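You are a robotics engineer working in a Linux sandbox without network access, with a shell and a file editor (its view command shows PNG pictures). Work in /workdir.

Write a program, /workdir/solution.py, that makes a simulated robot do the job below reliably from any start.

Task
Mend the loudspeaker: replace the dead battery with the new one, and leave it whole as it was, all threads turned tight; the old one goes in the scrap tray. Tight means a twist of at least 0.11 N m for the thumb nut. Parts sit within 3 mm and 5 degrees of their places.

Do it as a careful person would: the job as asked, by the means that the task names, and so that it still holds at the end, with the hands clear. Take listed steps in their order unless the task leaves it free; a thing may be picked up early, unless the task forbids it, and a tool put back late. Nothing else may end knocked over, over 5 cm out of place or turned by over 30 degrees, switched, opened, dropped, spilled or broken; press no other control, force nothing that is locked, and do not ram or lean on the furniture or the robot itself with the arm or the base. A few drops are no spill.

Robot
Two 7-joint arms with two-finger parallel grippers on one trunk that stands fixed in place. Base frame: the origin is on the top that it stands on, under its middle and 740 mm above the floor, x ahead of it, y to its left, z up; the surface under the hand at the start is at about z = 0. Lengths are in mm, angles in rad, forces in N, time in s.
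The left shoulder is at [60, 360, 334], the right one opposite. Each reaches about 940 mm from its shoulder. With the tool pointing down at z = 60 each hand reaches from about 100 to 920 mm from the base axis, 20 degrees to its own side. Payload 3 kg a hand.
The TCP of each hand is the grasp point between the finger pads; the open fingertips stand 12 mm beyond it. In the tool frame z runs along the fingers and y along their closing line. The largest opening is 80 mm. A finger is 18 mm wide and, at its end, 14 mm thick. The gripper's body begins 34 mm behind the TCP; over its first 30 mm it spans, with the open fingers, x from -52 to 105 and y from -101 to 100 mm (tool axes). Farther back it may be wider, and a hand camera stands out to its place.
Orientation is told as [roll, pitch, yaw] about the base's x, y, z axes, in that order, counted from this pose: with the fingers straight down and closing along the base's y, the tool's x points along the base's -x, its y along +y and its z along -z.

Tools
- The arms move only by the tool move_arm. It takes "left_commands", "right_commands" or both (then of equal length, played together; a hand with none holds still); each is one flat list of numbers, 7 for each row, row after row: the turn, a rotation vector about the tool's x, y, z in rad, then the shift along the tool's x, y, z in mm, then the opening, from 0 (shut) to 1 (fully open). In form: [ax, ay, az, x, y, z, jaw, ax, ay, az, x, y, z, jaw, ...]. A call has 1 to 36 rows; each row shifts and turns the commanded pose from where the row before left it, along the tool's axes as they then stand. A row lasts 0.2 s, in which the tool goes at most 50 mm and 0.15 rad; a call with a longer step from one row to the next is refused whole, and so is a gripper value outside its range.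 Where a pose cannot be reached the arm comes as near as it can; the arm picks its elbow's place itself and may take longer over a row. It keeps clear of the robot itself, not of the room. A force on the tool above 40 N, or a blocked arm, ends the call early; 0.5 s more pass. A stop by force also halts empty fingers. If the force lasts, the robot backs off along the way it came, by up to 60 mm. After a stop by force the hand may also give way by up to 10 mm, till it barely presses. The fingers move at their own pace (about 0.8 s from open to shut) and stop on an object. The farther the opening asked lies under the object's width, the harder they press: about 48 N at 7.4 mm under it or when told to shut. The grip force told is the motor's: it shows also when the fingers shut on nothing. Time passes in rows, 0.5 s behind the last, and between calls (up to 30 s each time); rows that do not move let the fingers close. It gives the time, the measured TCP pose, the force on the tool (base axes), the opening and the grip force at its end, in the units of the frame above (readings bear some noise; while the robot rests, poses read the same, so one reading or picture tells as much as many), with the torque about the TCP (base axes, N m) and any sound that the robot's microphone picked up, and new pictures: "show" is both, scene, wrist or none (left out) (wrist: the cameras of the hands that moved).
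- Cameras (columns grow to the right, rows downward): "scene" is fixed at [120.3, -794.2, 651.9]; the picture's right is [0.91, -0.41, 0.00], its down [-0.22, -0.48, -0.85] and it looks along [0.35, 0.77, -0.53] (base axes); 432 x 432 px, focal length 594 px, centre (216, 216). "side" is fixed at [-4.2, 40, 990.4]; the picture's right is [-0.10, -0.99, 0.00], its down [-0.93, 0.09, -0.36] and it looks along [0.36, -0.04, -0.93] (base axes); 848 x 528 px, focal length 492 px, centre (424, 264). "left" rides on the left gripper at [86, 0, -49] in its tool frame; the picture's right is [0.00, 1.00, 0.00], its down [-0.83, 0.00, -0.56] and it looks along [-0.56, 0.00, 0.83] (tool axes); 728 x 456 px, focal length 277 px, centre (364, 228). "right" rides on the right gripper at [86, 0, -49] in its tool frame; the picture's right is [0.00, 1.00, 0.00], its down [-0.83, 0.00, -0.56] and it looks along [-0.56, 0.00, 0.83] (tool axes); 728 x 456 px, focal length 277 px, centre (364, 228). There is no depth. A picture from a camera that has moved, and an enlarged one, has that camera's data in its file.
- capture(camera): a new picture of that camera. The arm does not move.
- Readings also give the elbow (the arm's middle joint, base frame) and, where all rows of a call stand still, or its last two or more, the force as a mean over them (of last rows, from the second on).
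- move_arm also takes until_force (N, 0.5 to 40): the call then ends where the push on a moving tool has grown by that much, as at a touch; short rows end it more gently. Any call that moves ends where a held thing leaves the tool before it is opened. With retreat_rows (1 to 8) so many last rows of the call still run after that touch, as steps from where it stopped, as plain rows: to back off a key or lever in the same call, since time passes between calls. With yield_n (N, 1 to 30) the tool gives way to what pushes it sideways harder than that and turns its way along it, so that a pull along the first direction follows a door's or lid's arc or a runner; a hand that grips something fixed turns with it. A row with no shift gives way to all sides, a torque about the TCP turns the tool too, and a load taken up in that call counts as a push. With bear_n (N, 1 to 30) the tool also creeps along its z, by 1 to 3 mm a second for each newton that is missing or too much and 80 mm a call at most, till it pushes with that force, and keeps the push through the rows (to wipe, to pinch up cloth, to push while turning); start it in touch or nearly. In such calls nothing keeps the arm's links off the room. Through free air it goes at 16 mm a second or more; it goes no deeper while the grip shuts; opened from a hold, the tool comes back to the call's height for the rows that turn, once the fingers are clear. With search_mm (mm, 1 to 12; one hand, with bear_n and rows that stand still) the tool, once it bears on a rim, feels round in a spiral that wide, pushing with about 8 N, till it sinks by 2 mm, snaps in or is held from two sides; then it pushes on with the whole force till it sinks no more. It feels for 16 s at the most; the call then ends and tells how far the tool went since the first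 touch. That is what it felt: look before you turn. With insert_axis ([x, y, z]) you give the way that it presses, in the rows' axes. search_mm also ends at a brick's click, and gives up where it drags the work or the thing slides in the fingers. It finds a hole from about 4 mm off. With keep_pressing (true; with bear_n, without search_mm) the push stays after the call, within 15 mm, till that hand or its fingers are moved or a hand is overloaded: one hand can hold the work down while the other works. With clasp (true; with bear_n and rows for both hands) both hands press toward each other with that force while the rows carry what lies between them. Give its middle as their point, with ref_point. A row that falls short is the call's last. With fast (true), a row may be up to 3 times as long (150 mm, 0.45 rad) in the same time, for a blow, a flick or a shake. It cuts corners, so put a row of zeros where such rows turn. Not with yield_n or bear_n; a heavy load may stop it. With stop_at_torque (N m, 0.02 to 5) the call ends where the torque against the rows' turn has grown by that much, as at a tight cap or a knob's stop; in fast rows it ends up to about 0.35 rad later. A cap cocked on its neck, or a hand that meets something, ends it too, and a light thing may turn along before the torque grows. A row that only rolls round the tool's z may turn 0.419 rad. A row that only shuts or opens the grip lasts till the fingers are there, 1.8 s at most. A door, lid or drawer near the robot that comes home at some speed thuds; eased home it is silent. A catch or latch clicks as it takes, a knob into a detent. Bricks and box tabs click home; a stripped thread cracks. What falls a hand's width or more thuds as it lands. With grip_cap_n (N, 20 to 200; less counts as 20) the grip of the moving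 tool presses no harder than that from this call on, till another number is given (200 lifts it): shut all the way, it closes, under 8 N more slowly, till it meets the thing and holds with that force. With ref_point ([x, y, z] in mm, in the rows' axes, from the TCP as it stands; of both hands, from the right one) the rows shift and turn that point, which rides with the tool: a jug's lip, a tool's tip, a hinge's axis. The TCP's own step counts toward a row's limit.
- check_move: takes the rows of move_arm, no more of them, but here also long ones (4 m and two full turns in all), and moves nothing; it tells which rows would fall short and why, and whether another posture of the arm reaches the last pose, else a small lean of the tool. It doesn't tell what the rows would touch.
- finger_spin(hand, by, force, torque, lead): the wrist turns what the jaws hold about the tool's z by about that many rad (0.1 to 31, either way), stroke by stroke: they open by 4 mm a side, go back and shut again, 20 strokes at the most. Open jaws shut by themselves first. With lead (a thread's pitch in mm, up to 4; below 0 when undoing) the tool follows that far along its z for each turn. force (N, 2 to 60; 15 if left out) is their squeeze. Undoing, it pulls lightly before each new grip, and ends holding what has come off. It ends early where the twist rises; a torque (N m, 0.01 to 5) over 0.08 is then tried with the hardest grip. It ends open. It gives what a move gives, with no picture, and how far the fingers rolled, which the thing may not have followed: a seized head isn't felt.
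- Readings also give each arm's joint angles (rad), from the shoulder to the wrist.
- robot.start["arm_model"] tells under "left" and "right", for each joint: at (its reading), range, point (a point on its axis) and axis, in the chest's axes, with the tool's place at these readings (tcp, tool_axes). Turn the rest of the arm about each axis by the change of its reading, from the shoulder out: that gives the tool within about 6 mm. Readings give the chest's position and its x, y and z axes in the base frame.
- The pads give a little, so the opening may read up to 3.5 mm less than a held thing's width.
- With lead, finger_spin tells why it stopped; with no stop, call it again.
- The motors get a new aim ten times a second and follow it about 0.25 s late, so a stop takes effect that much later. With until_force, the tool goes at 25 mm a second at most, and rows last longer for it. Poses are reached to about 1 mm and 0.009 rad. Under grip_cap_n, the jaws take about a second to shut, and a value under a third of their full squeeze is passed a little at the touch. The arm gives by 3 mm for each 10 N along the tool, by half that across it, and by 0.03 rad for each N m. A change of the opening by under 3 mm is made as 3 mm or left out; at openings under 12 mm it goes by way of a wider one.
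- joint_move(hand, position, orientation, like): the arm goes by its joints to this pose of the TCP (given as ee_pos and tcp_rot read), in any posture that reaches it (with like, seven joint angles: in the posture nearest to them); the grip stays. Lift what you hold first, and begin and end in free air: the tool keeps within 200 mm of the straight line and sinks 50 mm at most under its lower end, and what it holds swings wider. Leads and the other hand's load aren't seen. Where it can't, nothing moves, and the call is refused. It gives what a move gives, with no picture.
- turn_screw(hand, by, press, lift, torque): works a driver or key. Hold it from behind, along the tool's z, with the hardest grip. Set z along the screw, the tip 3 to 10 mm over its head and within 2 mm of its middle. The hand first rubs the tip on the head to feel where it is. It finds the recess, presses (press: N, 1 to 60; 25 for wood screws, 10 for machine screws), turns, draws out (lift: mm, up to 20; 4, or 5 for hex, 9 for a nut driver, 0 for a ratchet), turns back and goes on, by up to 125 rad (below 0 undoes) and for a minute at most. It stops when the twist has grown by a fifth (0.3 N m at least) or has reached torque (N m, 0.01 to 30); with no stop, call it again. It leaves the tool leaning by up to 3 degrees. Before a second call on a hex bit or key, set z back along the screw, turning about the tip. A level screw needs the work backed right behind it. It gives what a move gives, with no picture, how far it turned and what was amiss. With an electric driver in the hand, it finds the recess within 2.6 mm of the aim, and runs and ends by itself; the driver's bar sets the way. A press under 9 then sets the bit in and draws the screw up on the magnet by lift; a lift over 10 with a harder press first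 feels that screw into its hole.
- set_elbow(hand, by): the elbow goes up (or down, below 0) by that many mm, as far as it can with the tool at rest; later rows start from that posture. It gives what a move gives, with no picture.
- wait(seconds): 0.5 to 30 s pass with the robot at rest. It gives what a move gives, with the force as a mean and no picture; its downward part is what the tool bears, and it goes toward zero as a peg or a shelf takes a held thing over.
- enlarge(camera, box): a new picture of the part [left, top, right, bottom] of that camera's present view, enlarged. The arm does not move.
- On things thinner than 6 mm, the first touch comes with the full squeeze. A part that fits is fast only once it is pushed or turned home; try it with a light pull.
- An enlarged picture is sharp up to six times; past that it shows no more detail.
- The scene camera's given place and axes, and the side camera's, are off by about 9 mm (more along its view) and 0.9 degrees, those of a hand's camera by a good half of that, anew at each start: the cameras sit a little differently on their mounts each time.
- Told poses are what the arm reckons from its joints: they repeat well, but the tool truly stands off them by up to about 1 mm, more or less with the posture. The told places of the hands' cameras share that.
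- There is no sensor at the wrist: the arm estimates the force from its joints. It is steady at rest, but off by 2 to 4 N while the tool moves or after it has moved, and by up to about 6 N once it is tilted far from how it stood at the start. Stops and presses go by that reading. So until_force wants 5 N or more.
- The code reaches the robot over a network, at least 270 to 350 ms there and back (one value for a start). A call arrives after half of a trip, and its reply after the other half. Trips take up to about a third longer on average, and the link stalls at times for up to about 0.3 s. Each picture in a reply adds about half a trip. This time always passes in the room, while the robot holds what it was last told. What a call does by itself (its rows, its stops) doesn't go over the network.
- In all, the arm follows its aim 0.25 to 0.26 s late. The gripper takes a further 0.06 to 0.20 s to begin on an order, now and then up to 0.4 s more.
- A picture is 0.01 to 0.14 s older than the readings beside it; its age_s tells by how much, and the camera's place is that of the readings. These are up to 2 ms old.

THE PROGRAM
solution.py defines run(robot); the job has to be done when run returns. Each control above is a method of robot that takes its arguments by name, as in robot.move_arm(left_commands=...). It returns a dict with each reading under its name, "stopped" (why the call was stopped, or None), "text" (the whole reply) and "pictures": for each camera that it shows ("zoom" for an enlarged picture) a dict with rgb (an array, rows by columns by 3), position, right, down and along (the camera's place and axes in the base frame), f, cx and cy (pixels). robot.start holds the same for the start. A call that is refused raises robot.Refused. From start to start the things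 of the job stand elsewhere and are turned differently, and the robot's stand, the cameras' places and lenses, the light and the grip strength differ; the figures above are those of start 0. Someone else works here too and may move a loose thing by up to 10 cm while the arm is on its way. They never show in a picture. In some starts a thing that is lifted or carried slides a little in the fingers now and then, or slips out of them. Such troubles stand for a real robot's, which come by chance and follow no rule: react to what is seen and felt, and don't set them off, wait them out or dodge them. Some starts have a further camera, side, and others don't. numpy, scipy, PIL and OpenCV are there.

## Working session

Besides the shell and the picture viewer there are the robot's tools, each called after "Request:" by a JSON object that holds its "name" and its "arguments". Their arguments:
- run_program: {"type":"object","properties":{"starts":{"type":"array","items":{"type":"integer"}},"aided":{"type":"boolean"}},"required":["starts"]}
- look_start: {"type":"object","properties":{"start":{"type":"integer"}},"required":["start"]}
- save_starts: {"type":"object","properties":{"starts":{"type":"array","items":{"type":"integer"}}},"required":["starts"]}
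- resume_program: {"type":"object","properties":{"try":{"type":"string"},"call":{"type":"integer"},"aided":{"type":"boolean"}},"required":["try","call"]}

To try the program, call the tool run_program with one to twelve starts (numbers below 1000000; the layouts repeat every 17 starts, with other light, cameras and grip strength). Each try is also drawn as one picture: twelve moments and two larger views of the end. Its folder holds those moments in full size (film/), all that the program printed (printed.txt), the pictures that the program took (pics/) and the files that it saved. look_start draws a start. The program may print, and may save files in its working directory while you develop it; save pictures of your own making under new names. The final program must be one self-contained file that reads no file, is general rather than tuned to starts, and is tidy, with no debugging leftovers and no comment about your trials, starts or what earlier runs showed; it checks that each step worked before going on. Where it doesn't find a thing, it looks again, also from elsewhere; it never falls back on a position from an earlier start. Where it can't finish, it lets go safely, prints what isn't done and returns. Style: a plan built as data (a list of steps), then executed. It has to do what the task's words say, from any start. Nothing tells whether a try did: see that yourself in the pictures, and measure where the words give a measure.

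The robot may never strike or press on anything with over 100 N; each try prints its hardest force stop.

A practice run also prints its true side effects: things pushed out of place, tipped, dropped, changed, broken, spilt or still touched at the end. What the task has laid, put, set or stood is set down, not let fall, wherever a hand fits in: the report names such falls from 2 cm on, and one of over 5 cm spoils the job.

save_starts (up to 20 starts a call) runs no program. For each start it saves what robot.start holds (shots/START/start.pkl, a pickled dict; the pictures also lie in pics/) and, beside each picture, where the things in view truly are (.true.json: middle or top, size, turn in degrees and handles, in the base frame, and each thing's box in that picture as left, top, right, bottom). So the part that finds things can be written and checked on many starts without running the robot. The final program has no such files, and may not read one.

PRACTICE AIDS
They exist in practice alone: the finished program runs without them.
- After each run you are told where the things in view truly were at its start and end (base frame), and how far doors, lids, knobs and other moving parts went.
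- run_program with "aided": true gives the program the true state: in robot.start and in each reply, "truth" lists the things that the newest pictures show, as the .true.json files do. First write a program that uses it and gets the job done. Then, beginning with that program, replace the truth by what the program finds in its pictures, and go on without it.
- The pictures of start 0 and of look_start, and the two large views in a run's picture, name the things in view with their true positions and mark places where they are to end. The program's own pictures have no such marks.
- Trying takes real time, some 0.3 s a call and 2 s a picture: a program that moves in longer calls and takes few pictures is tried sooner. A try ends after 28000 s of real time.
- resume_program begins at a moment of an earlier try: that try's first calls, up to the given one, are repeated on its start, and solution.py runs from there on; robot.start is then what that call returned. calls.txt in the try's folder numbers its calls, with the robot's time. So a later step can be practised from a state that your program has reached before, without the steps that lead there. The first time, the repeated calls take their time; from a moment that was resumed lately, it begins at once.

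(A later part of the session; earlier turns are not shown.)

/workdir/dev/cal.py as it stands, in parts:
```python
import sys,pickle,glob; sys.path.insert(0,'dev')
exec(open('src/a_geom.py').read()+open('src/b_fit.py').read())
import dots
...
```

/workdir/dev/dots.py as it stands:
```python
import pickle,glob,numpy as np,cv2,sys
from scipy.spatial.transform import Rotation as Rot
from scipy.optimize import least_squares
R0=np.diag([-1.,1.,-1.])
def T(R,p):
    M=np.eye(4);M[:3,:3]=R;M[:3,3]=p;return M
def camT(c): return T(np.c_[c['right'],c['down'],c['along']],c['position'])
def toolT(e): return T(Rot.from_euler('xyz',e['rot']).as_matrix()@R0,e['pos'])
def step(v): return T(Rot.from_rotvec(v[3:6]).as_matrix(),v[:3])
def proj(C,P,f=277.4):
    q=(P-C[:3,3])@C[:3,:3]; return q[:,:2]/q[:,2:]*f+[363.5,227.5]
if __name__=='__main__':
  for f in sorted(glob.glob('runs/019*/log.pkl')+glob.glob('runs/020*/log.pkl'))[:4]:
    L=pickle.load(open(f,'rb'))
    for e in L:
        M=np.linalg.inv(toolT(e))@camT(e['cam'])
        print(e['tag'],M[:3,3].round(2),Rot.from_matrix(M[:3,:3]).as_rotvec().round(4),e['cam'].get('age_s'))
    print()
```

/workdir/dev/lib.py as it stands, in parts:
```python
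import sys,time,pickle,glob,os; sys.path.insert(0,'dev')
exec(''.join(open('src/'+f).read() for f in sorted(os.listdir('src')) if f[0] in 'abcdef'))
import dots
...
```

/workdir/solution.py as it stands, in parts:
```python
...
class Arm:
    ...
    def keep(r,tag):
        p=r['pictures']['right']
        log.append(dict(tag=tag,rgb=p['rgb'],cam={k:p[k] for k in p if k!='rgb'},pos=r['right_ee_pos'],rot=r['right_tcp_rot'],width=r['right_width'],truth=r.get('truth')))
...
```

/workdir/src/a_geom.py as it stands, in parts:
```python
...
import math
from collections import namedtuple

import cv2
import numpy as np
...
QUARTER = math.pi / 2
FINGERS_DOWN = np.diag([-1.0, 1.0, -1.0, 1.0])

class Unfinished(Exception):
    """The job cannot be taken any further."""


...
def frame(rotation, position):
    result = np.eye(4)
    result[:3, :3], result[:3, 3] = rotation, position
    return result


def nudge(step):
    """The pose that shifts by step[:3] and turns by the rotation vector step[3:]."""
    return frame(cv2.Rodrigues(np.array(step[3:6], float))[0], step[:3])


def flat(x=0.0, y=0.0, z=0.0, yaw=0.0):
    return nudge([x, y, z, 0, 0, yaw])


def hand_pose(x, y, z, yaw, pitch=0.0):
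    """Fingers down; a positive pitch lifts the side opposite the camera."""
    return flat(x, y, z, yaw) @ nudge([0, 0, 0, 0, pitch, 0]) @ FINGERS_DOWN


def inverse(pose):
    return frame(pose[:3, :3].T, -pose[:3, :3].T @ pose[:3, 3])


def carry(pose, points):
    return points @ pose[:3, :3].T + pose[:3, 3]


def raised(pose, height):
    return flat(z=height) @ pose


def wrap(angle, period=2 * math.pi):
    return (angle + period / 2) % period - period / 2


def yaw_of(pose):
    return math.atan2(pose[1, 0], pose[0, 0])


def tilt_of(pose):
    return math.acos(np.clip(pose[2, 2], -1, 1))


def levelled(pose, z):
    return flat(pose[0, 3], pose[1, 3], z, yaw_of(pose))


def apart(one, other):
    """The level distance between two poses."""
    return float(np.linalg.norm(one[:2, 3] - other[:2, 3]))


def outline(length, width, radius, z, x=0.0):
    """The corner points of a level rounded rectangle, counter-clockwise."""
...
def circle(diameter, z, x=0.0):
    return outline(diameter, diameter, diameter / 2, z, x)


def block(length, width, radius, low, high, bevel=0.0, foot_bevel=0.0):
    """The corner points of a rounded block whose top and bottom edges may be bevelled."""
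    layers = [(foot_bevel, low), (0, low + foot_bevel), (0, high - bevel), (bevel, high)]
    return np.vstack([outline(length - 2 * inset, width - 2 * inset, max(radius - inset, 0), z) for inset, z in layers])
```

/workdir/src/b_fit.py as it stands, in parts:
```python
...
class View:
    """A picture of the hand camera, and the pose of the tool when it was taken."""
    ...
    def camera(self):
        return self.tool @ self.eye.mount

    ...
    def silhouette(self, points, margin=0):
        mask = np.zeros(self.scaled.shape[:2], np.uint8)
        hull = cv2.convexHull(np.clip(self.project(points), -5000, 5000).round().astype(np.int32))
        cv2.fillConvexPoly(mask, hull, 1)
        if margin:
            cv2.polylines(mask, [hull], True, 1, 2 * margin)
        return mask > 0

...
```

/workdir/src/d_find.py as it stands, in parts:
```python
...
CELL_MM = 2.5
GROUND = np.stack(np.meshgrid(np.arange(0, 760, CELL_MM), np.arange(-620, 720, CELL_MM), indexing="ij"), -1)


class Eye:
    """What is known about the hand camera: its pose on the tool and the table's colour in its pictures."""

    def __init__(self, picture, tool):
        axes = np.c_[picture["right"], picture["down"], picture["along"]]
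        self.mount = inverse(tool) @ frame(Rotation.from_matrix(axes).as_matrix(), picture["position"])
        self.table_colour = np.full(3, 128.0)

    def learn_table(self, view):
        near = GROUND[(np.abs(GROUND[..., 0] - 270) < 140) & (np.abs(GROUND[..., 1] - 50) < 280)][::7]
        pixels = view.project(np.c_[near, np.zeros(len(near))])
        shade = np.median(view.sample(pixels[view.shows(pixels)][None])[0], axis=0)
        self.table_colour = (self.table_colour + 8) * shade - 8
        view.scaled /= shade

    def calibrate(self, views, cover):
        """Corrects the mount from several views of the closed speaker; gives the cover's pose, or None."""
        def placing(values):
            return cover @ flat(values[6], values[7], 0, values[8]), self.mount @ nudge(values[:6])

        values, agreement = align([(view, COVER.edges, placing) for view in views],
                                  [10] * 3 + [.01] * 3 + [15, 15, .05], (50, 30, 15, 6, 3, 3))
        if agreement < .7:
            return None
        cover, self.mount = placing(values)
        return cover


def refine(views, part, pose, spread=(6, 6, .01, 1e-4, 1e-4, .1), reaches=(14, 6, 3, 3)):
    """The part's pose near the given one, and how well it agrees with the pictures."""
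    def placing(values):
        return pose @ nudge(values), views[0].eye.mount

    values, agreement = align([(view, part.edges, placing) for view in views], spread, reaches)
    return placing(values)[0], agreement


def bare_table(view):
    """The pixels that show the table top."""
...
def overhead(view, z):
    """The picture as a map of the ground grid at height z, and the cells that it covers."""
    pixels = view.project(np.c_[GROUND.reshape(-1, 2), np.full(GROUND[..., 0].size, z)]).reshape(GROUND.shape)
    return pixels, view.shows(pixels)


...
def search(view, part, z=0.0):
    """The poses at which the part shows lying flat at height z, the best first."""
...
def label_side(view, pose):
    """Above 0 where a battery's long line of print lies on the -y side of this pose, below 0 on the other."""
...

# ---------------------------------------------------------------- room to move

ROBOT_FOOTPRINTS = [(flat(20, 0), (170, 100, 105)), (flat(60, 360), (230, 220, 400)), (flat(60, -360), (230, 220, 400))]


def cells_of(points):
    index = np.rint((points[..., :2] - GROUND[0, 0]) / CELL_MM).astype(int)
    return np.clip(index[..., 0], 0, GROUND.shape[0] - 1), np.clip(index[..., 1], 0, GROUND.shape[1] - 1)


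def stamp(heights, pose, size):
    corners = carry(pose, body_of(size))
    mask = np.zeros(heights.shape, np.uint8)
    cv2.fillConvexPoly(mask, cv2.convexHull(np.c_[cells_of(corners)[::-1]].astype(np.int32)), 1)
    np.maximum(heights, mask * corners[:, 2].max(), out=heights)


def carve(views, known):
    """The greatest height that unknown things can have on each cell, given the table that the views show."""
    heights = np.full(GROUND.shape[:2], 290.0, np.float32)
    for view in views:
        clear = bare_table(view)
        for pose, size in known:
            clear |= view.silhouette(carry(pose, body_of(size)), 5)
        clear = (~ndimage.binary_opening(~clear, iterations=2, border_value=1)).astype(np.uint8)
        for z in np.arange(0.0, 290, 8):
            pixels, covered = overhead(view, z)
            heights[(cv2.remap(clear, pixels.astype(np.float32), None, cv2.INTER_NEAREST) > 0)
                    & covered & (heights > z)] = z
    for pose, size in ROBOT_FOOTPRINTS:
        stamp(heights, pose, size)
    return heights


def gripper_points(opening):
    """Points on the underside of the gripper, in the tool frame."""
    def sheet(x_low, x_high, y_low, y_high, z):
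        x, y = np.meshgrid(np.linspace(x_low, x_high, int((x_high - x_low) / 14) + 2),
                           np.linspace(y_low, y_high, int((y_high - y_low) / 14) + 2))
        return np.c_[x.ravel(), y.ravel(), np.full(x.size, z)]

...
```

View /workdir/v/a.png

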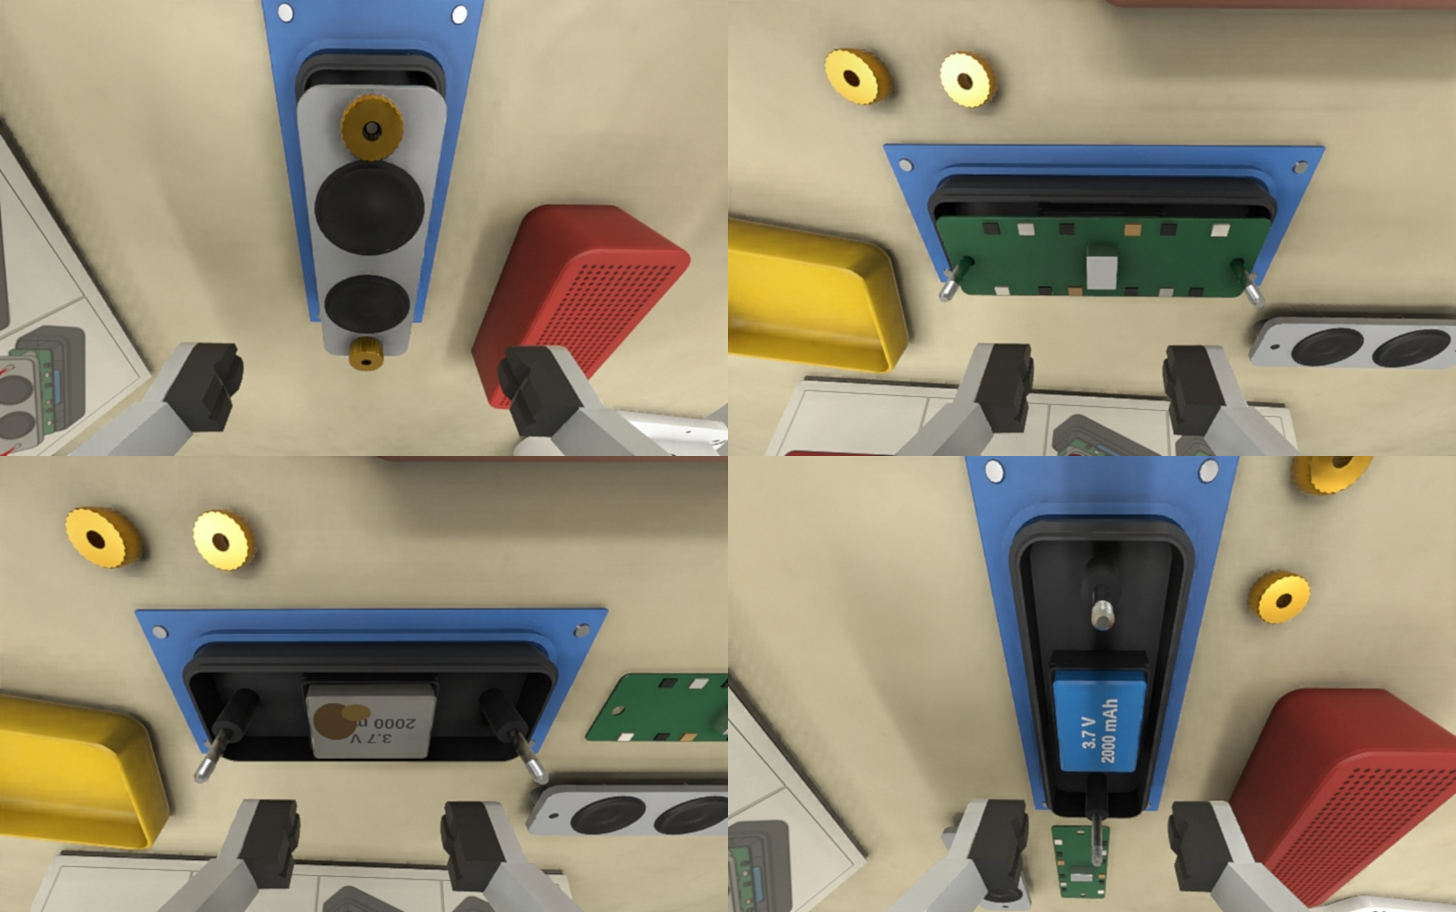

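```bash
cd /workdir; python - <<'E'
s=open('src/a_geom.py').read()
s=s.replace("from collections import namedtuple\n","from collections import namedtuple\nfrom dataclasses import dataclass\n")
s=s.replace('''class Unfinished(Exception):
    """The job cannot be taken any further."""
''','''class Setback(Exception):
    """A step did not work this time."""
''')
s=s.replace("a positive pitch lifts the side opposite the camera","a positive pitch lifts the camera's side")
open('src/a_geom.py','w').write(s)
E
cat > src/c_parts.py <<'E'
# ---------------------------------------------------------------- the parts

# pose: the hand in the part's frame. width: between the pads. suits: whether the part can be fitted from this grip.
Grip = namedtuple("Grip", "pose width suits")


@dataclass(eq=False)
class Part:
    """Its frame lies in the middle of its underside, x along its length; the speaker's lies on the table."""
    name: str
    size: tuple
    edges: list
    seat: np.ndarray = None  # its place in the speaker's frame
    entry: float = 0.0  # the height of its underside where it first meets the speaker
    grips: tuple = ()


def grips_across(width, yaw, height, shifts=(0,), suits=True):
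    """The ways to grip across one width: the plain ones first, then turned round and leaning."""
    return [Grip(flat(yaw=yaw + flip) @ hand_pose(shift, 0, height, 0, pitch), width, suits and not flip and not pitch)
            for pitch in (0, .3, -.3) for flip in (0, math.pi) for shift in shifts]


def body_of(size):
    return block(size[0], size[1], min(size[1] / 5, 10), 0, size[2])


STUD_X, STUD_TOP, TRAY_FLOOR = 58.0, 53.0, 4.0
THREAD_PITCH, THREAD_TURN, NUT_ON_STUD = 0.8, 38.0, 51.4
JIG_SIZES, SPEAKER_SIZE = [(190, 84, 2), (160, 68, 8)], (150, 58, 61)
CELL = block(49.6, 33.4, 1.5, 0, 10, 1, 1)
CELL_GRIPS = grips_across(34, math.pi, 17.3, (0, -12, 12)) + grips_across(50, QUARTER, 16.5, (0, -7, 7), False)
NUT_GRIPS = [Grip(hand_pose(0, 0, 14.3, math.pi + turn, pitch), 17.5, not pitch)
             for pitch in (0, .3, -.3) for turn in sorted(np.arange(-5, 7) * math.pi / 6, key=abs)]
CONES = [Edge(np.vstack([circle(41, 15.6, x), circle(40, 16.6, x)]), BLACK) for x in (-26, 26)]

COVER = Part("cover", (150, 58, 41), [Edge(block(149.75, 57.75, 11.8, -.3, 40.75, 1), RED)],
             flat(z=19), 56, grips_across(58, math.pi, 26))
NUTS = [Part(name, (18, 18, 9.5), [Edge(block(17.6, 17.6, 8.8, 0, 9.5, .6, .6), YELLOW)],
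             flat(x, 0, 46.7), STUD_TOP, NUT_GRIPS)
        for name, x in (("right nut", STUD_X), ("left nut", -STUD_X))]
PLATE = Part("driver plate", (136, 46, 16), [Edge(block(136, 46, 8.1, 11, 15.7, .4), GREY)] + CONES,
             flat(z=30.8), STUD_TOP - 11, grips_across(46, math.pi, 21))
BOARD = Part("board", (132, 44, 9), [Edge(block(132, 44, 4, 0, 1.6), GREEN)],
             flat(z=29), STUD_TOP, grips_across(12, QUARTER, 15))
DEAD_CELL = Part("dead battery", (50, 34, 10), [Edge(CELL, GREY)], flat(z=18), 23, CELL_GRIPS)
NEW_CELL = Part("new battery", (50, 34, 10), [Edge(CELL, BLUE)], flat(z=18), 23, CELL_GRIPS)
SHELL = Part("shell", (150, 58, 20), [Edge(np.vstack([block(150, 58, 12, 4, 16), outline(146, 54, 10, 19)]), BLACK)],
             flat(z=3))
TRAY = Part("scrap tray", (120, 100, 24), [Edge(block(117, 97, 8, 0, 24), YELLOW)])


E
python - <<'E'
s=open('/workdir/src/d_find.py').read()
i=s.index("# ---------------------------------------------------------------- room to move")
s=s[:i]+'''# ---------------------------------------------------------------- room to move

TALLEST = 290.0
ROBOT_FOOTPRINTS = [(flat(20, 0), (170, 100, 105)), (flat(60, 360), (230, 220, 400)), (flat(60, -360), (230, 220, 400))]


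def cells_of(points):
    index = np.rint((points[..., :2] - GROUND[0, 0]) / CELL_MM).astype(int)
    return np.clip(index[..., 0], 0, GROUND.shape[0] - 1), np.clip(index[..., 1], 0, GROUND.shape[1] - 1)


def stamp(heights, pose, size):
    corners = carry(pose, body_of(size))
    mask = np.zeros(heights.shape, np.uint8)
    cv2.fillConvexPoly(mask, cv2.convexHull(np.c_[cells_of(corners)[::-1]].astype(np.int32)), 1)
    np.maximum(heights, mask * corners[:, 2].max(), out=heights)


def carve(views, known):
    """The greatest height that unknown things can have on each cell, given the table that the views show."""
    heights = np.full(GROUND.shape[:2], TALLEST, np.float32)
    for view in views:
        clear = bare_table(view)
        for pose, size in known:
            clear |= view.silhouette(carry(pose, body_of(size)), 5)
        clear = (~ndimage.binary_opening(~clear, iterations=2, border_value=1)).astype(np.uint8)
        for z in np.arange(0.0, TALLEST, 8):
            pixels, covered = overhead(view, z)
            heights[(cv2.remap(clear, pixels.astype(np.float32), None, cv2.INTER_NEAREST) > 0)
                    & covered & (heights > z)] = z
    beyond = GROUND[:, 0, 0] > 400
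    overhang = np.maximum.accumulate(heights[beyond], 0)
    heights[beyond] = np.where(overhang > 100, overhang, heights[beyond])
    for pose, size in ROBOT_FOOTPRINTS:
        stamp(heights, pose, size)
    return heights


def sheet(x_low, x_high, y_low, y_high, z):
    x, y = np.meshgrid(np.linspace(x_low, x_high, int((x_high - x_low) / 12) + 2),
                       np.linspace(y_low, y_high, int((y_high - y_low) / 12) + 2))
    return np.c_[x.ravel(), y.ravel(), np.full(x.size, z)]


def underside(part, z=0.0):
    return sheet(-part.size[0] / 2, part.size[0] / 2, -part.size[1] / 2, part.size[1] / 2, z)


def gripper_points(opening):
    """Points on the underside of the gripper, in the tool frame."""
    finger = np.vstack([sheet(-9, 9, opening / 2, opening / 2 + 14, 12),
                        sheet(-10, 10, opening / 2 + 20, opening / 2 + 27, -10)])
    return np.vstack([finger, finger * [1, -1, 1], sheet(-30, 30, -101, 101, -34), sheet(40, 105, -26, 26, -34),
                      sheet(-52, -45, -40, 40, -45), circle(130, -130)[::3], circle(150, -220)[::3]])


class Room:
    """A map of heights, and what fits above it."""

    def __init__(self, heights):
        self.heights, self.widened = heights, {}

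    def fits(self, poses, points, margin):
        """For each of the poses, whether the points stay off everything when that is widened by the margin."""
        if margin not in self.widened:
            size = 2 * int(round(margin / CELL_MM)) + 1
            self.widened[margin] = cv2.dilate(self.heights, cv2.getStructuringElement(cv2.MORPH_ELLIPSE, (size, size)))
        poses = np.asarray(poses)
        placed = points @ poses[:, :3, :3].transpose(0, 2, 1) + poses[:, None, :3, 3]
        below = self.widened[margin][cells_of(placed)]
        return np.all((below == 0) | (placed[..., 2] > below + 2), axis=1)

    def tightness(self, poses, points, margins):
        """For each of the poses, how many of the margins it does not keep."""
        return sum(1 - self.fits(poses, points, margin) for margin in margins)


'''
open('/workdir/src/d_find.py','w').write(s)
E
cat > src/e_arm.py <<'E'
# ---------------------------------------------------------------- the arms

SHOULDERS = {"left": np.array([60.0, 360.0]), "right": np.array([60.0, -360.0])}
WRIST_MIDDLE, WRIST_PLAY = .785, 2.62  # the hand's yaw, counted from the direction in which the arm reaches
FULLY_OPEN = 80.0


class Arm:
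    """One arm. aim is the pose that it has been told to take, tool the one that it reads."""

    def __init__(self, robot, side):
        self.robot, self.side = robot, side
        self.read(robot.start)
        self.aim, self.opening = self.tool, min(self.width, FULLY_OPEN)

    def read(self, reply):
        turn = Rotation.from_euler("xyz", reply[self.side + "_tcp_rot"]).as_matrix()
        self.tool = frame(turn, reply[self.side + "_ee_pos"]) @ FINGERS_DOWN
        self.width, self.reply = reply[self.side + "_width"], reply

    def middle_yaw(self, pose):
        x, y = pose[:2, 3] - SHOULDERS[self.side]
        return math.atan2(y, x) + WRIST_MIDDLE

    def reaches(self, pose, farthest=790):
        return (260 < np.linalg.norm(pose[:2, 3] - SHOULDERS[self.side]) < farthest
                and abs(self.coordinates(pose)[3] - self.middle_yaw(pose)) < WRIST_PLAY)

    def coordinates(self, pose):
        """The position, the yaw within the wrist's range, and the lean that is left."""
        x, y, z, w = Rotation.from_matrix((pose @ FINGERS_DOWN)[:3, :3]).as_quat()
        middle = self.middle_yaw(pose)
        yaw = middle + wrap(2 * math.atan2(z, w) - middle)
        lean = Rotation.from_matrix((flat(yaw=-yaw) @ pose @ FINGERS_DOWN)[:3, :3]).as_rotvec()
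        return np.r_[pose[:3, 3], yaw, lean[:2]]

    def line(self, start, goal, pace=40.0, turn=.14):
        """The poses from start to goal, at most pace mm and turn rad apart."""
        start, goal = self.coordinates(start), self.coordinates(goal)
        change = goal - start
        count = math.ceil(max(np.linalg.norm(change[:3]) / pace, np.linalg.norm(change[3:]) / turn, 1))
        return [flat(*at[:4]) @ nudge([0, 0, 0, at[4], at[5], 0]) @ FINGERS_DOWN
                for at in np.linspace(start, goal, count + 1)[1:]]

    def follow(self, poses, openings=None, **options):
        """Moves through the poses, one a row. Gives why it stopped, or None if it went all the way."""
        openings = np.broadcast_to(self.opening if openings is None else openings, len(poses))
        for first in range(0, len(poses), 36):
            rows = []
            for pose, self.opening in zip(poses[first:first + 36], openings[first:]):
                step = inverse(self.aim) @ pose
                rows += [*Rotation.from_matrix(step[:3, :3]).as_rotvec(), *step[:3, 3], self.opening / FULLY_OPEN]
                self.aim = pose
            shown = options.get("show", "none") if first + 36 >= len(poses) else "none"
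            self.read(self.robot.move_arm(**{**options, "show": shown, self.side + "_commands": list(map(float, rows))}))
            if self.reply["stopped"] or "bear_n" in options or np.abs(self.tool - self.aim)[:3, 3].max() > 12:
                self.aim = self.tool
            if self.reply["stopped"]:
                return self.reply["stopped"]
        return None

    def settle(self):
        """In free air the reading shows the aim, with some scatter."""
        miss = inverse(self.aim) @ self.tool
        self.aim = self.aim @ nudge(.5 * np.r_[miss[:3, 3], Rotation.from_matrix(miss[:3, :3]).as_rotvec()])

    def set_opening(self, opening, **options):
        return self.follow([self.aim] * 2, opening, **options)

    def heard(self, sound):
        return any(line.startswith("heard") and sound in line for line in self.reply["text"].splitlines())


E
```

```text
(no output)
```

```bash
cd /workdir; python - <<'E'
s=open('src/e_arm.py').read()
s=s.replace('''    def follow(self, poses''','''    def roll(self, angle, rise=0.0, turn=.41):
        """The poses that turn the hand about its own axis, counter-clockwise as seen from above."""
        shares = np.linspace(0, 1, math.ceil(abs(angle) / turn) + 1)[1:]
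        return [self.aim @ nudge([0, 0, -rise * share, 0, 0, -angle * share]) for share in shares]

    def follow(self, poses''')
s=s.replace('''            self.read(self.robot.move_arm(**{**options, "show": shown, self.side + "_commands": list(map(float, rows))}))
''','''            commands = {self.side + "_commands": np.round(rows, 6).tolist()}
            self.read(self.robot.move_arm(**{**options, **commands, "show": shown}))
''')
s=s.replace('''    def set_opening(self, opening, **options):
        return self.follow([self.aim] * 2, opening, **options)

''','')
open('src/e_arm.py','w').write(s)
E
cat > src/f_hand.py <<'E'
# ---------------------------------------------------------------- looking, taking and setting down

LOOK_HEIGHT, FINGER_ROOM = 60.0, 10.0


def lookout(x, y, yaw=QUARTER, z=320.0):
    """A pose above everything on the bench, from which the camera looks down on (x, y)."""
    return flat(x, y, 0, yaw) @ hand_pose(-.1 * z, 0, z, 0, .3)


class Bench:
    """Where everything is, as far as the hand camera has shown it."""

    def __init__(self):
        self.ground = np.full(GROUND.shape[:2], TALLEST, np.float32)
        self.speaker = flat()
        self.stack = [SHELL, DEAD_CELL, BOARD, PLATE, *NUTS, COVER]
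        self.loose = {}

    def place_of(self, part):
        return self.speaker @ part.seat if part in self.stack else self.loose.get(part)

    def things(self, without=None):
        """The pose and size of each thing that is not on the map of the ground."""
        return ([(self.speaker, size) for size in JIG_SIZES]
                + [(self.speaker @ flat(x), (8, 8, STUD_TOP)) for x in (-STUD_X, STUD_X)]
                + [(self.place_of(part), part.size) for part in [*self.stack, *self.loose] if part is not without])

    def room(self, without=None):
        heights = self.ground.copy()
        for pose, size in self.things(without):
            stamp(heights, pose, size)
        return Room(heights)

    def spot(self, view, part):
        """Looks for a loose part in a picture and notes its place. Gives whether it was seen."""
        last, others = self.loose.get(part), self.room(part)
        poses = [pose for pose in search(view, part) if others.fits([pose], np.zeros((1, 3)), 5)[0]]
        if not poses:
            return False
        pose = poses[0] if last is None else min(poses, key=lambda pose: apart(pose, last))
        turned = last is not None and abs(wrap(yaw_of(pose) - yaw_of(last))) > QUARTER
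        self.loose[part] = pose @ flat(yaw=math.pi * turned)
        return True


class Hand:
    """The right hand with its camera. held is the part in it, hold that part's pose in the tool frame."""

    def __init__(self, robot):
        self.arm, self.bench = Arm(robot, "right"), Bench()
        self.eye = Eye(robot.start["pictures"]["right"], self.arm.tool)
        self.held = self.hold = self.bias = None

    def feel(self, poses, openings=None, **options):
        """Moves, and gives whether a touch or a twist ended the move."""
        reason = self.arm.follow(poses, openings, **options)
        if self.held and self.arm.width < 5:
            part, self.held = self.held, None
            self.bench.loose[part] = levelled(self.arm.tool @ self.hold, 0)
            raise Setback(f"the {part.name} slipped out of the fingers")
        return bool(reason)

    def move(self, poses, openings=None, **options):
        if self.feel(poses, openings, **options):
            raise Setback("the arm was stopped: " + self.arm.reply["stopped"])

    def look(self, poses=(), openings=None):
        """Moves through the poses and takes a picture."""
        self.move([*poses, poses[-1] if poses else self.arm.aim], openings, show="wrist")
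        return View(self.arm.reply["pictures"]["right"], self.arm.tool, self.eye)

    def look_from(self, goal, opening=None):
        """Goes up, across at the lowest height that is clear, and down to the goal; takes a picture there."""
        arm, room = self.arm, self.bench.room()
        opening = arm.opening if opening is None else opening
        points, pace = gripper_points(max(opening, arm.width)), 45
        if self.held:
            points, pace = np.vstack([points, carry(self.hold, underside(self.held, -5))]), 25
        for height in np.arange(max(arm.aim[2, 3], goal[2, 3]), 500, 6):
            start, end = raised(arm.aim, height - arm.aim[2, 3]), raised(goal, height - goal[2, 3])
            if room.fits(arm.line(start, end, 8), points, 12).all():
                break
        up, onward = arm.line(arm.aim, start, pace / 2), [start, *arm.line(start, end, pace), end, *arm.line(end, goal, pace)]
        view = self.look(up + onward, [arm.opening] * len(up) + [opening] * (len(onward) + 1))
        arm.settle()
        return view

    def survey(self):
        """Looks over the bench for loose things that have been moved."""
        x, y = self.bench.speaker[:2, 3]
        view = self.look_from(lookout(x - 15, y - 80, z=380), FULLY_OPEN)
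        for part in list(self.bench.loose):
            self.bench.spot(view, part)

    def find(self, part):
        """Looks for a part from one place after another, first round where it was last."""
        x, y = self.bench.loose.get(part, self.bench.speaker)[:2, 3]
        x, y = np.clip(x, 220, 480), np.clip(y, -250, 300)
        for pose in (lookout(x, y), lookout(x, y, 0), lookout(x, y, math.pi), lookout(x, y - 220), lookout(x, y + 150)):
            if self.bench.spot(self.look_from(pose, FULLY_OPEN), part):
                return
        raise Setback(f"the {part.name} is nowhere to be seen")

    def choose_grip(self, part, to_fit, favourite):
        """The grip on a loose part that leaves the most room; one that suits the speaker if it is to be fitted."""
        room, costs = self.bench.room(part), []
        for number, grip in enumerate(part.grips):
            pose, points = self.bench.loose[part] @ grip.pose, gripper_points(grip.width + FINGER_ROOM)
            costs.append(np.dot([20, 4, 2, .5], [not room.fits([pose], points, margin)[0] for margin in (0, 2.5, 5, 10)])
                         + 100 * (not self.arm.reaches(pose)) + 3 * (to_fit and not grip.suits)
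                         + .01 * number - (grip is favourite))
        return part.grips[np.argmin(costs)]

    def inspect(self, part, to_fit=False):
        """Finds a loose part and measures its place from close by. Gives the grip to take it with."""
        bench, grip = self.bench, None
        if part not in bench.loose:
            self.find(part)
        for _ in range(6):
            expected, grip = bench.loose[part], self.choose_grip(part, to_fit, grip)
            view = self.look_from(raised(expected @ grip.pose, LOOK_HEIGHT), FULLY_OPEN)
            pose, agreement = refine([view], part, expected, reaches=(30, 14, 6, 3, 3))
            if agreement < .55:
                self.find(part)
                continue
            turned = part is NEW_CELL and label_side(view, pose) < 0
            bench.loose[part] = pose @ flat(yaw=math.pi * turned)
            if not turned and apart(pose, expected) < 10 and self.choose_grip(part, to_fit, grip) is grip:
                return grip
        raise Setback(f"the {part.name}'s place could not be measured")

    def inspect_speaker(self, part):
        """Measures the speaker's place, by a part that sits in it."""
        bench = self.bench
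        expected = bench.place_of(part)
        pose = raised(expected @ part.grips[0].pose, LOOK_HEIGHT) if part.grips else expected @ hand_pose(0, 65, 110, QUARTER)
        found, agreement = refine([self.look_from(pose, FULLY_OPEN)], part, expected)
        if agreement < .55 or apart(found, expected) > 4:
            raise Setback(f"the {part.name} does not sit in its place")
        bench.speaker = levelled(found @ inverse(part.seat), 0)

    def grasp(self, part, pose, grip):
        """Comes down from the looking height and shuts the fingers on a part."""
        arm, goal = self.arm, pose @ grip.pose
        above = raised(goal, LOOK_HEIGHT)
        self.move([arm.aim, *arm.line(arm.aim, above), *arm.line(above, goal, 5)], grip.width + FINGER_ROOM, until_force=12)
        view = self.look([arm.aim], 0)
        pose, agreement = refine([view], part, pose)
        if abs(arm.width + .8 - grip.width) > 3 or agreement < .3:
            self.move([arm.aim], grip.width + FINGER_ROOM)
            raise Setback(f"the fingers missed the {part.name}")
        self.take_up(view, part, pose)

    def take_up(self, view, part, pose):
        """Notes how a part lies in the fingers, and by how much a picture alone would misjudge that."""
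        self.held, self.hold = part, inverse(view.tool) @ pose
        self.bias = inverse(refine([view], part, pose, FREE_SPREAD)[0]) @ pose
        self.bench.loose.pop(part, None)

    def check_hold(self, view):
        """Measures how the part lies in the fingers now."""
        expected = view.tool @ self.hold @ inverse(self.bias)
        pose, agreement = refine([view], self.held, expected, FREE_SPREAD, (30, 14, 6, 3, 3))
        if agreement > .3:
            self.hold = inverse(view.tool) @ pose @ self.bias

    def lower(self, target, clearance):
        """Brings the held part down on the target till it touches. Gives how far above the target it stopped."""
        arm = self.arm
        self.check_hold(self.look_from(raised(target, clearance) @ inverse(self.hold)))
        goal = target @ inverse(self.hold)
        above, near, below = (raised(goal, height) for height in (clearance, 5, -5))
        self.feel([*arm.line(arm.aim, above), above, *arm.line(above, near, 4), *arm.line(near, below, 1.5)], until_force=8)
        if self.height_above(target) > 1.5:
            self.feel(arm.line(arm.aim, below, 2), until_force=10)
        return self.height_above(target)

    def height_above(self, target):
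        return (self.arm.tool @ self.hold)[2, 3] - target[2, 3]

    def let_go(self):
        """Opens the fingers. Gives the pose in which the part was left."""
        pose, self.held = self.arm.tool @ self.hold, None
        self.move([self.arm.aim], min(self.arm.width + FINGER_ROOM, FULLY_OPEN))
        return pose

    def free_places(self):
        """Places on the table for the held part where it can also be taken up again, the best first."""
        arm, part, room = self.arm, self.held, self.bench.room()
        holds, yaw = [inverse(self.hold), part.grips[0].pose], yaw_of(self.bench.speaker)
        turns = (0, -1, 1, 2)
        places = [flat(x, y, 0, yaw + turn * QUARTER) for x in range(190, 500, 15) for y in range(-250, 480, 15) for turn in turns]
        places = np.array([place for place in places if all(arm.reaches(place @ hold, 760) for hold in holds)])
        hands = np.vstack([carry(hold, gripper_points(arm.width + FINGER_ROOM)) for hold in holds])
        costs = (150 * room.tightness(places, underside(part), (5, 15, 25, 40))
                 + 300 * room.tightness(places, hands, (5, 10, 20))
                 + [apart(place, self.bench.speaker) + 30 * abs(wrap(yaw_of(place) - yaw_of(arm.tool @ self.hold))) for place in places])
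        return places[np.argsort(costs)]

    def lay_aside(self):
        """Sets the held part down on the table."""
        part, places = self.held, self.free_places()
        for _ in range(3):
            if self.lower(places[0], 55) < 4:
                self.bench.loose[part] = levelled(self.let_go(), 0)
                view = self.look(self.arm.line(self.arm.aim, raised(self.arm.aim, LOOK_HEIGHT)))
                pose, agreement = refine([view], part, self.bench.loose[part])
                if agreement < .5:
                    raise Setback(f"the {part.name} does not lie where it was put")
                self.bench.loose[part] = pose
                return
            places = [place for place in places if apart(place, places[0]) > 130]
        raise Setback(f"no place was free for the {part.name}")

    def fetch(self, part):
        """Takes a loose part in a grip that suits the speaker, by way of a better place if need be."""
        for _ in range(3):
            grip = self.inspect(part, to_fit=True)
            self.grasp(part, self.bench.loose[part], grip)
            if grip.suits:
                return
            self.lay_aside()
        raise Setback(f"the {part.name} could not be gripped the right way")


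E
cat > src/g_job.py <<'E'
# ---------------------------------------------------------------- the steps

STROKE, NUT_OPENING = 4.6, 27.0
ATTEMPTS = 5


def fold_away(hand, _):
    """Lifts both hands clear of the bench and parks the left one."""
    idle = Arm(hand.arm.robot, "left")
    for arm, park in ((idle, hand_pose(250, 470, 700, .5)), (hand.arm, None)):
        top = flat(-30, 0, max(380 - arm.aim[2, 3], 0)) @ arm.aim
        if arm.follow(arm.line(arm.aim, top) + ([] if park is None else arm.line(top, park)), FULLY_OPEN):
            raise Setback(f"the {arm.side} arm was stopped")


def find_speaker(hand):
    """Gives a picture that shows the closed speaker, and its cover's pose."""
    for pose in (lookout(300, -20, z=380), lookout(300, 150, z=380), lookout(330, 80, 0, 380), lookout(300, -200, z=380)):
        view = hand.look_from(pose)
        hand.eye.learn_table(view)
        for cover in search(view, COVER, COVER.seat[2, 3]):
            return view, cover @ flat(yaw=math.pi * (wrap(yaw_of(cover)) > 0))
    raise Setback("the speaker is nowhere to be seen")


def map_bench(hand, _):
    """Finds the speaker, calibrates the camera on it, and maps what stands round it."""
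    arm, bench = hand.arm, hand.bench
    overview, cover = find_speaker(hand)
    poses = [cover @ hand_pose(x, 0, 116, yaw) for x, yaw in ((0, math.pi), (0, -QUARTER), (0, QUARTER), (70, QUARTER))]
    close_views = [hand.look_from(poses[0])] + [hand.look(arm.line(arm.aim, pose)) for pose in poses[1:]]
    cover = hand.eye.calibrate(close_views + [overview], cover)
    if cover is None:
        raise Setback("the pictures of the speaker do not agree")
    bench.speaker = levelled(cover, 0)
    x, y = cover[:2, 3]
    views = [hand.look_from(lookout(x, y - 40, 0, 380)), hand.look_from(hand_pose(x + 200, y - 40, 380, math.pi)), overview]
    bench.ground = carve(views, bench.things())
    small = np.where(bench.ground < 60, 0, bench.ground)
    for part in (TRAY, NEW_CELL):
        bench.ground = small
        any(bench.spot(view, part) for view in views)
    bench.ground = carve(views, bench.things())


def take_out(hand, part):
    """Grips a part that sits in the speaker."""
    hand.inspect_speaker(part)
    hand.grasp(part, hand.bench.place_of(part), part.grips[0])


def unclip(hand):
    """Pulls the cover off while its side pressure holds the shell against the jig's rim."""
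    arm, sideways = hand.arm, hand.bench.speaker[:3, 1]
    start = arm.aim
    for force in (9, 14, 20):
        hand.feel(arm.line(start, frame(np.eye(3), 14 * sideways) @ start, 1), until_force=force)
        for _ in range(12):
            hand.move([raised(arm.aim, 1)])
            if arm.heard("pop"):
                hand.move(arm.line(arm.aim, raised(start, 5)))
                return
            if arm.tool[2, 3] > start[2, 3] + 2.5:
                break
        hand.move(arm.line(arm.aim, start, 2))
    hand.let_go()
    raise Setback("the cover did not come off")


def stroke(hand, nut, height, way, **options):
    """Takes a new grip on a nut with its underside at that height and turns it: off (way 1) or on (way -1).

    Gives how far it turned, and whether it met resistance."""
    arm, stud = hand.arm, hand.bench.speaker @ nut.seat
    first = arm.middle_yaw(stud) - way * STROKE / 2
    hand.move([arm.aim, *arm.roll(first - arm.coordinates(arm.aim)[3])], NUT_OPENING)
    arm.settle()
    hand.move(arm.line(arm.aim, hand_pose(*stud[:2, 3], height + nut.grips[0].pose[2, 3], first)))
    rise = np.clip(height + way * STROKE * THREAD_PITCH / (2 * math.pi), stud[2, 3], NUT_ON_STUD) - height
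    resisted = hand.feel([arm.aim, *arm.roll(way * STROKE, rise)], 0, **options)
    if abs(arm.width - 16.7) > 3:
        raise Setback(f"the fingers missed the {nut.name}")
    return abs(arm.coordinates(arm.tool)[3] - first), resisted


def plate_height(view, bench, nut):
    plate = refine([view], PLATE, bench.place_of(PLATE), (2, 2, 3, .02, .04, .02))[0]
    return (plate @ flat(nut.seat[0, 3], 0, PLATE.size[2]))[2, 3]


def unscrew(hand, nut):
    """Turns a nut till it lifts off without the speaker."""
    arm, bench = hand.arm, hand.bench
    hand.inspect_speaker(PLATE)
    stud = bench.place_of(nut)
    grip = hand_pose(*stud[:2, 3], stud[2, 3] + nut.grips[0].pose[2, 3], arm.middle_yaw(stud) - STROKE / 2)
    hand.look_from(raised(grip, 30), NUT_OPENING)
    hand.move(arm.line(arm.aim, grip, 5), until_force=12)
    turned = 0.0
    while turned < 2 * THREAD_TURN:
        turned += stroke(hand, nut, min(stud[2, 3] + turned * THREAD_PITCH / (2 * math.pi), NUT_ON_STUD), 1)[0]
        if turned > THREAD_TURN + 2:
            before, after = hand.look(), hand.look([raised(arm.aim, 3.5)])
            if plate_height(after, bench, nut) - plate_height(before, bench, nut) < 1.5:
                resting = refine([before], nut, levelled(stud, NUT_ON_STUD))[0]
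                return hand.take_up(after, nut, after.tool @ inverse(before.tool) @ resting)
            hand.move([raised(arm.aim, -3.5)])
    raise Setback(f"the {nut.name} did not come off")


def remove(hand, part):
    """Takes a part off the speaker and lays it on the table."""
    if part not in hand.bench.stack:
        hand.inspect(part)
        return
    hand.survey()
    if part in NUTS:
        unscrew(hand, part)
    else:
        take_out(hand, part)
    if part is COVER:
        unclip(hand)
    hand.bench.stack.remove(part)
    hand.lay_aside()


def scrap(hand, part):
    """Lays a part in the scrap tray."""
    bench = hand.bench
    hand.find(TRAY)
    if part in bench.stack:
        take_out(hand, part)
        bench.stack.remove(part)
    else:
        grip = hand.inspect(part)
        hand.grasp(part, bench.loose[part], grip)
    target = levelled(flat(*bench.loose[TRAY][:2, 3]) @ flat(yaw=yaw_of(bench.speaker)), TRAY_FLOOR)
    view = hand.look_from(raised(target, 70) @ inverse(hand.hold))
    tray, agreement = refine([view], TRAY, bench.loose[TRAY], reaches=(30, 14, 8))
    if agreement < .4 or apart(tray, target) > 12:
        raise Setback("the scrap tray has been moved")
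    if hand.lower(target, 30) > 4:
        raise Setback(f"the {part.name} did not reach the tray's floor")
    left = levelled(hand.let_go(), TRAY_FLOOR)
    if refine([hand.look_from(raised(hand.arm.aim, LOOK_HEIGHT))], part, left)[1] < .4:
        bench.loose[part] = left
        raise Setback(f"the {part.name} does not lie in the tray")


def bring(hand, part):
    """Measures the speaker's place by its topmost flat part, then fetches the part that comes next."""
    hand.inspect_speaker([below for below in hand.bench.stack if below in (SHELL, BOARD, PLATE)][-1])
    hand.fetch(part)


def insert(hand, part, target, tolerance=1.5):
    """Lowers the held part into the speaker, feeling round for the way in if it stands on an edge."""
    gap = hand.lower(target, max(part.entry - target[2, 3], 0) + 10)
    if gap > tolerance:
        hand.feel([hand.arm.aim] * 2, bear_n=8, search_mm=4)
        hand.feel(hand.arm.line(hand.arm.aim, raised(hand.arm.aim, -gap - 4), 2), until_force=8)
        if hand.height_above(target) > tolerance:
            raise Setback(f"the {part.name} did not go into its place")


def fit(hand, part):
    """Lays a part in its place in the speaker."""
    if part not in hand.bench.stack:
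        bring(hand, part)
        insert(hand, part, hand.bench.speaker @ part.seat)
        hand.let_go()
        hand.bench.stack.append(part)
    hand.inspect_speaker(part)


def screw_on(hand, nut):
    """Sets a nut on its stud, runs it down and turns it tight."""
    arm, bench = hand.arm, hand.bench
    if nut not in bench.stack:
        bring(hand, nut)
        stud = bench.speaker @ nut.seat
        hand_yaw = yaw_of(hand.hold @ FINGERS_DOWN @ FINGERS_DOWN)
        yaw = arm.middle_yaw(stud) + STROKE / 2 - yaw_of(inverse(hand.hold) @ FINGERS_DOWN)
        insert(hand, nut, flat(*stud[:2, 3], NUT_ON_STUD, yaw), 1.2)
        hand.let_go()
        bench.stack.append(nut)
    turned, seat = 0.0, nut.seat[2, 3]
    for _ in range(16):
        height = max(NUT_ON_STUD - turned * THREAD_PITCH / (2 * math.pi), seat)
        angle, resisted = stroke(hand, nut, height, -1, stop_at_torque=.2)
        turned += angle
        if resisted and turned > THREAD_TURN - 4:
            break
    else:
        raise Setback(f"the {nut.name} does not run down")
    hand.move([arm.aim, *arm.roll(arm.middle_yaw(arm.aim) + 1 - arm.coordinates(arm.aim)[3])], NUT_OPENING)
    hand.move([arm.aim], 0)
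    if not hand.feel(arm.roll(-2, turn=.06), stop_at_torque=.25):
        raise Setback(f"the {nut.name} does not get tight")
    hand.move([arm.aim], NUT_OPENING)


def clip_on(hand, cover):
    """Sets the cover on the shell and pushes it home."""
    arm, bench = hand.arm, hand.bench
    if cover not in bench.stack:
        bring(hand, cover)
        target = bench.speaker @ cover.seat
        insert(hand, cover, target, 5)
        hand.feel(arm.line(arm.aim, raised(arm.aim, -14), 1), until_force=25)
        hand.move([raised(arm.aim, 1)])
        hand.let_go()
        bench.stack.append(cover)
    hand.inspect_speaker(cover)


def stand_back(hand, _):
    hand.survey()


Step = namedtuple("Step", "aim action part")
PLAN = [
    Step("lift the hands clear", fold_away, None),
    Step("find the speaker and map the bench", map_bench, None),
    Step("take off the cover", remove, COVER),
    *[Step(f"unscrew the {nut.name}", remove, nut) for nut in NUTS],
    Step("take out the driver plate", remove, PLATE),
    Step("take out the board", remove, BOARD),
    Step("put the dead battery in the scrap tray", scrap, DEAD_CELL),
    Step("put in the new battery", fit, NEW_CELL),
    Step("put back the board", fit, BOARD),
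    Step("put back the driver plate", fit, PLATE),
    *[Step(f"screw the {nut.name} tight", screw_on, nut) for nut in NUTS],
    Step("clip the cover on", clip_on, COVER),
    Step("stand back", stand_back, None),
]


def carry_out(step, hand, refused):
    """Tries a step till it has worked, each time with an empty hand. Gives whether it did."""
    for _ in range(ATTEMPTS):
        try:
            if hand.held:
                hand.lay_aside()
            step.action(hand, step.part)
            return True
        except (Setback, refused) as trouble:
            print(f"While trying to {step.aim}: {trouble}.")
    return False


def run(robot):
    hand = Hand(robot)
    for number, step in enumerate(PLAN):
        if not carry_out(step, hand, robot.Refused):
            print("Not done: " + "; ".join(rest.aim for rest in PLAN[number:]) + ".")
            return
    print("The loudspeaker is mended.")
E
python - <<'E'
s=open('/workdir/src/d_find.py').read()
s=s.replace('''def refine(views, part, pose, spread=(6, 6, .01, 1e-4, 1e-4, .1), reaches''','''def refine(views, part, pose, spread=LEVEL_SPREAD, reaches''')
s=s.replace('''indexing="ij"), -1)
''','''indexing="ij"), -1)
LEVEL_SPREAD, FREE_SPREAD = (6, 6, .01, 1e-4, 1e-4, .1), (4, 1, 4, .02, .1, .02)
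''',1)
open('/workdir/src/d_find.py','w').write(s)
s=open('/workdir/src/g_job.py').read()
s=s.replace("        hand_yaw = yaw_of(hand.hold @ FINGERS_DOWN @ FINGERS_DOWN)\n","")
open('/workdir/src/g_job.py','w').write(s)
E
cat > src/z_debug.py <<'E'


# ================================================================ development only
import sys, pickle, time, traceback
_run = run
_LOG = dict(views=[], fits=[], moves=[])
def _p(pose): return "(%.1f %.1f %.1f | %.1f t%.1f)" % (*pose[:3, 3], math.degrees(yaw_of(pose)), math.degrees(tilt_of(pose)))
def _caller(n=2):
    return ">".join(f.name for f in traceback.extract_stack()[:-n] if f.name not in ("run", "_w", "<module>", "<listcomp>", "move", "feel", "follow", "carry_out", "main") and f.filename == _caller.__code__.co_filename)
def _hook(owner, name, after):
    old = getattr(owner, name) if owner else globals()[name]
    def _w(*a, **k):
        r = old(*a, **k); after(r, *a, **k); return r
    setattr(owner, name, _w) if owner else globals().__setitem__(name, _w)
_N = [0]
def _read(r, arm, reply):
    if reply is arm.robot.start: return
    _N[0] += 1; s = arm.side
    ex = [l[:150] for l in reply["text"].split("\n") if not l.startswith(("left_", "right_", "left j", "right j", "time_s", "chest", "stops so", "picture"))]
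    d = (arm.tool - arm.aim)[:3, 3]
    _LOG["moves"].append((_N[0], _caller(), arm.aim, arm.tool, reply[s + "_joint angles"], reply["stopped"]))
    print("#%d t%.0f %s %s d%s F%s Tz%.2f w%.1f" % (_N[0], reply["time_s"], _caller(), _p(arm.tool @ FINGERS_DOWN), d.round(1).tolist(), reply[s + "_wrist_force"], reply[s + "_ft_torque"][2], arm.width), *ex)
    if reply.get("truth"): _LOG["truth"] = reply["truth"]
def _view(r, view, picture, tool, eye):
    view.n = len(_LOG["views"])
    _LOG["views"].append(dict(call=_N[0], tag=_caller(), jpg=cv2.imencode(".png", picture["rgb"])[1], cam={k: picture[k] for k in picture if k != "rgb"}, tool=tool, truth=_LOG.pop("truth", None)))
    _LOG["eye"] = eye
def _refine(r, views, part, pose, *a, **k):
    c = _caller()
    if "search" in c: return
    _LOG["fits"].append(dict(view=views[0].n, part=part.name, prior=pose, pose=r[0], agreement=r[1], tag=c))
    t = ""
    for o in _LOG["views"][views[0].n]["truth"] or []:
        if "centre" in o and o["name"].split()[-1] == part.name.split()[-1] and np.linalg.norm(np.array(o["centre"][:2]) - r[0][:2, 3]) < 25: t += " TRUE %s %s %s z%s" % (o["centre"][:2], o["yaw"], o.get("tilt"), o["foot_top_z"][0])
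    print("     fit v%d %s %s -> %s a%.2f%s" % (views[0].n, part.name, _p(pose), _p(r[0]), r[1], t))
_hook(Arm, "read", _read); _hook(View, "__init__", _view); _hook(None, "refine", _refine)
_hook(Bench, "spot", lambda r, b, v, p: print("     spot v%d %s %s" % (v.n, p.name, _p(b.loose[p]) if r else "NOT SEEN")))
_hook(Hand, "lower", lambda r, h, *a: print("     gap %.1f" % r))
_hook(Hand, "choose_grip", lambda r, h, p, *a: print("     grip", [g is r for g in p.grips].index(True), r.suits))
_carry = carry_out
def carry_out(step, hand, refused):
    print("==", step.aim); _LOG["hand"] = hand
    return _carry(step, hand, refused)
def run(robot):
    real = sys.stdout; sys.stdout = open("out.txt", "w", buffering=1); t0 = time.process_time()
    try:
        _run(robot)
    except Exception:
        print("CRASH", traceback.format_exc())
    h = _LOG.pop("hand"); e = _LOG.pop("eye", None)
    pickle.dump(dict(_LOG, mount=h.eye.mount, table=h.eye.table_colour, ground=h.bench.ground.astype(np.int16)), open("log.pkl", "wb"))
    sys.stdout.flush(); sys.stdout = real
    L = open("out.txt").read().splitlines()
    print("\n".join([l[:160] for l in L if l.startswith(("While", "Not done", "The loud", "CRASH"))][:12]), "cpu %.0f" % (time.process_time() - t0))
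E
cat > build.sh <<'E'
#!/bin/bash
cd /workdir
if [ "$1" = final ]; then cat src/[a-g]_*.py > solution.py; else cat src/[a-g]_*.py src/z_debug.py > solution.py; fi
python -m pyflakes solution.py 2>/dev/null; python -c "import solution" && wc -l solution.py
E
chmod +x build.sh; ./build.sh; sed -i "s/if f\[0\] in 'abcdef'/if f[0] in 'abcdefg'/" dev/lib.py
```

```text
1076 solution.py
```

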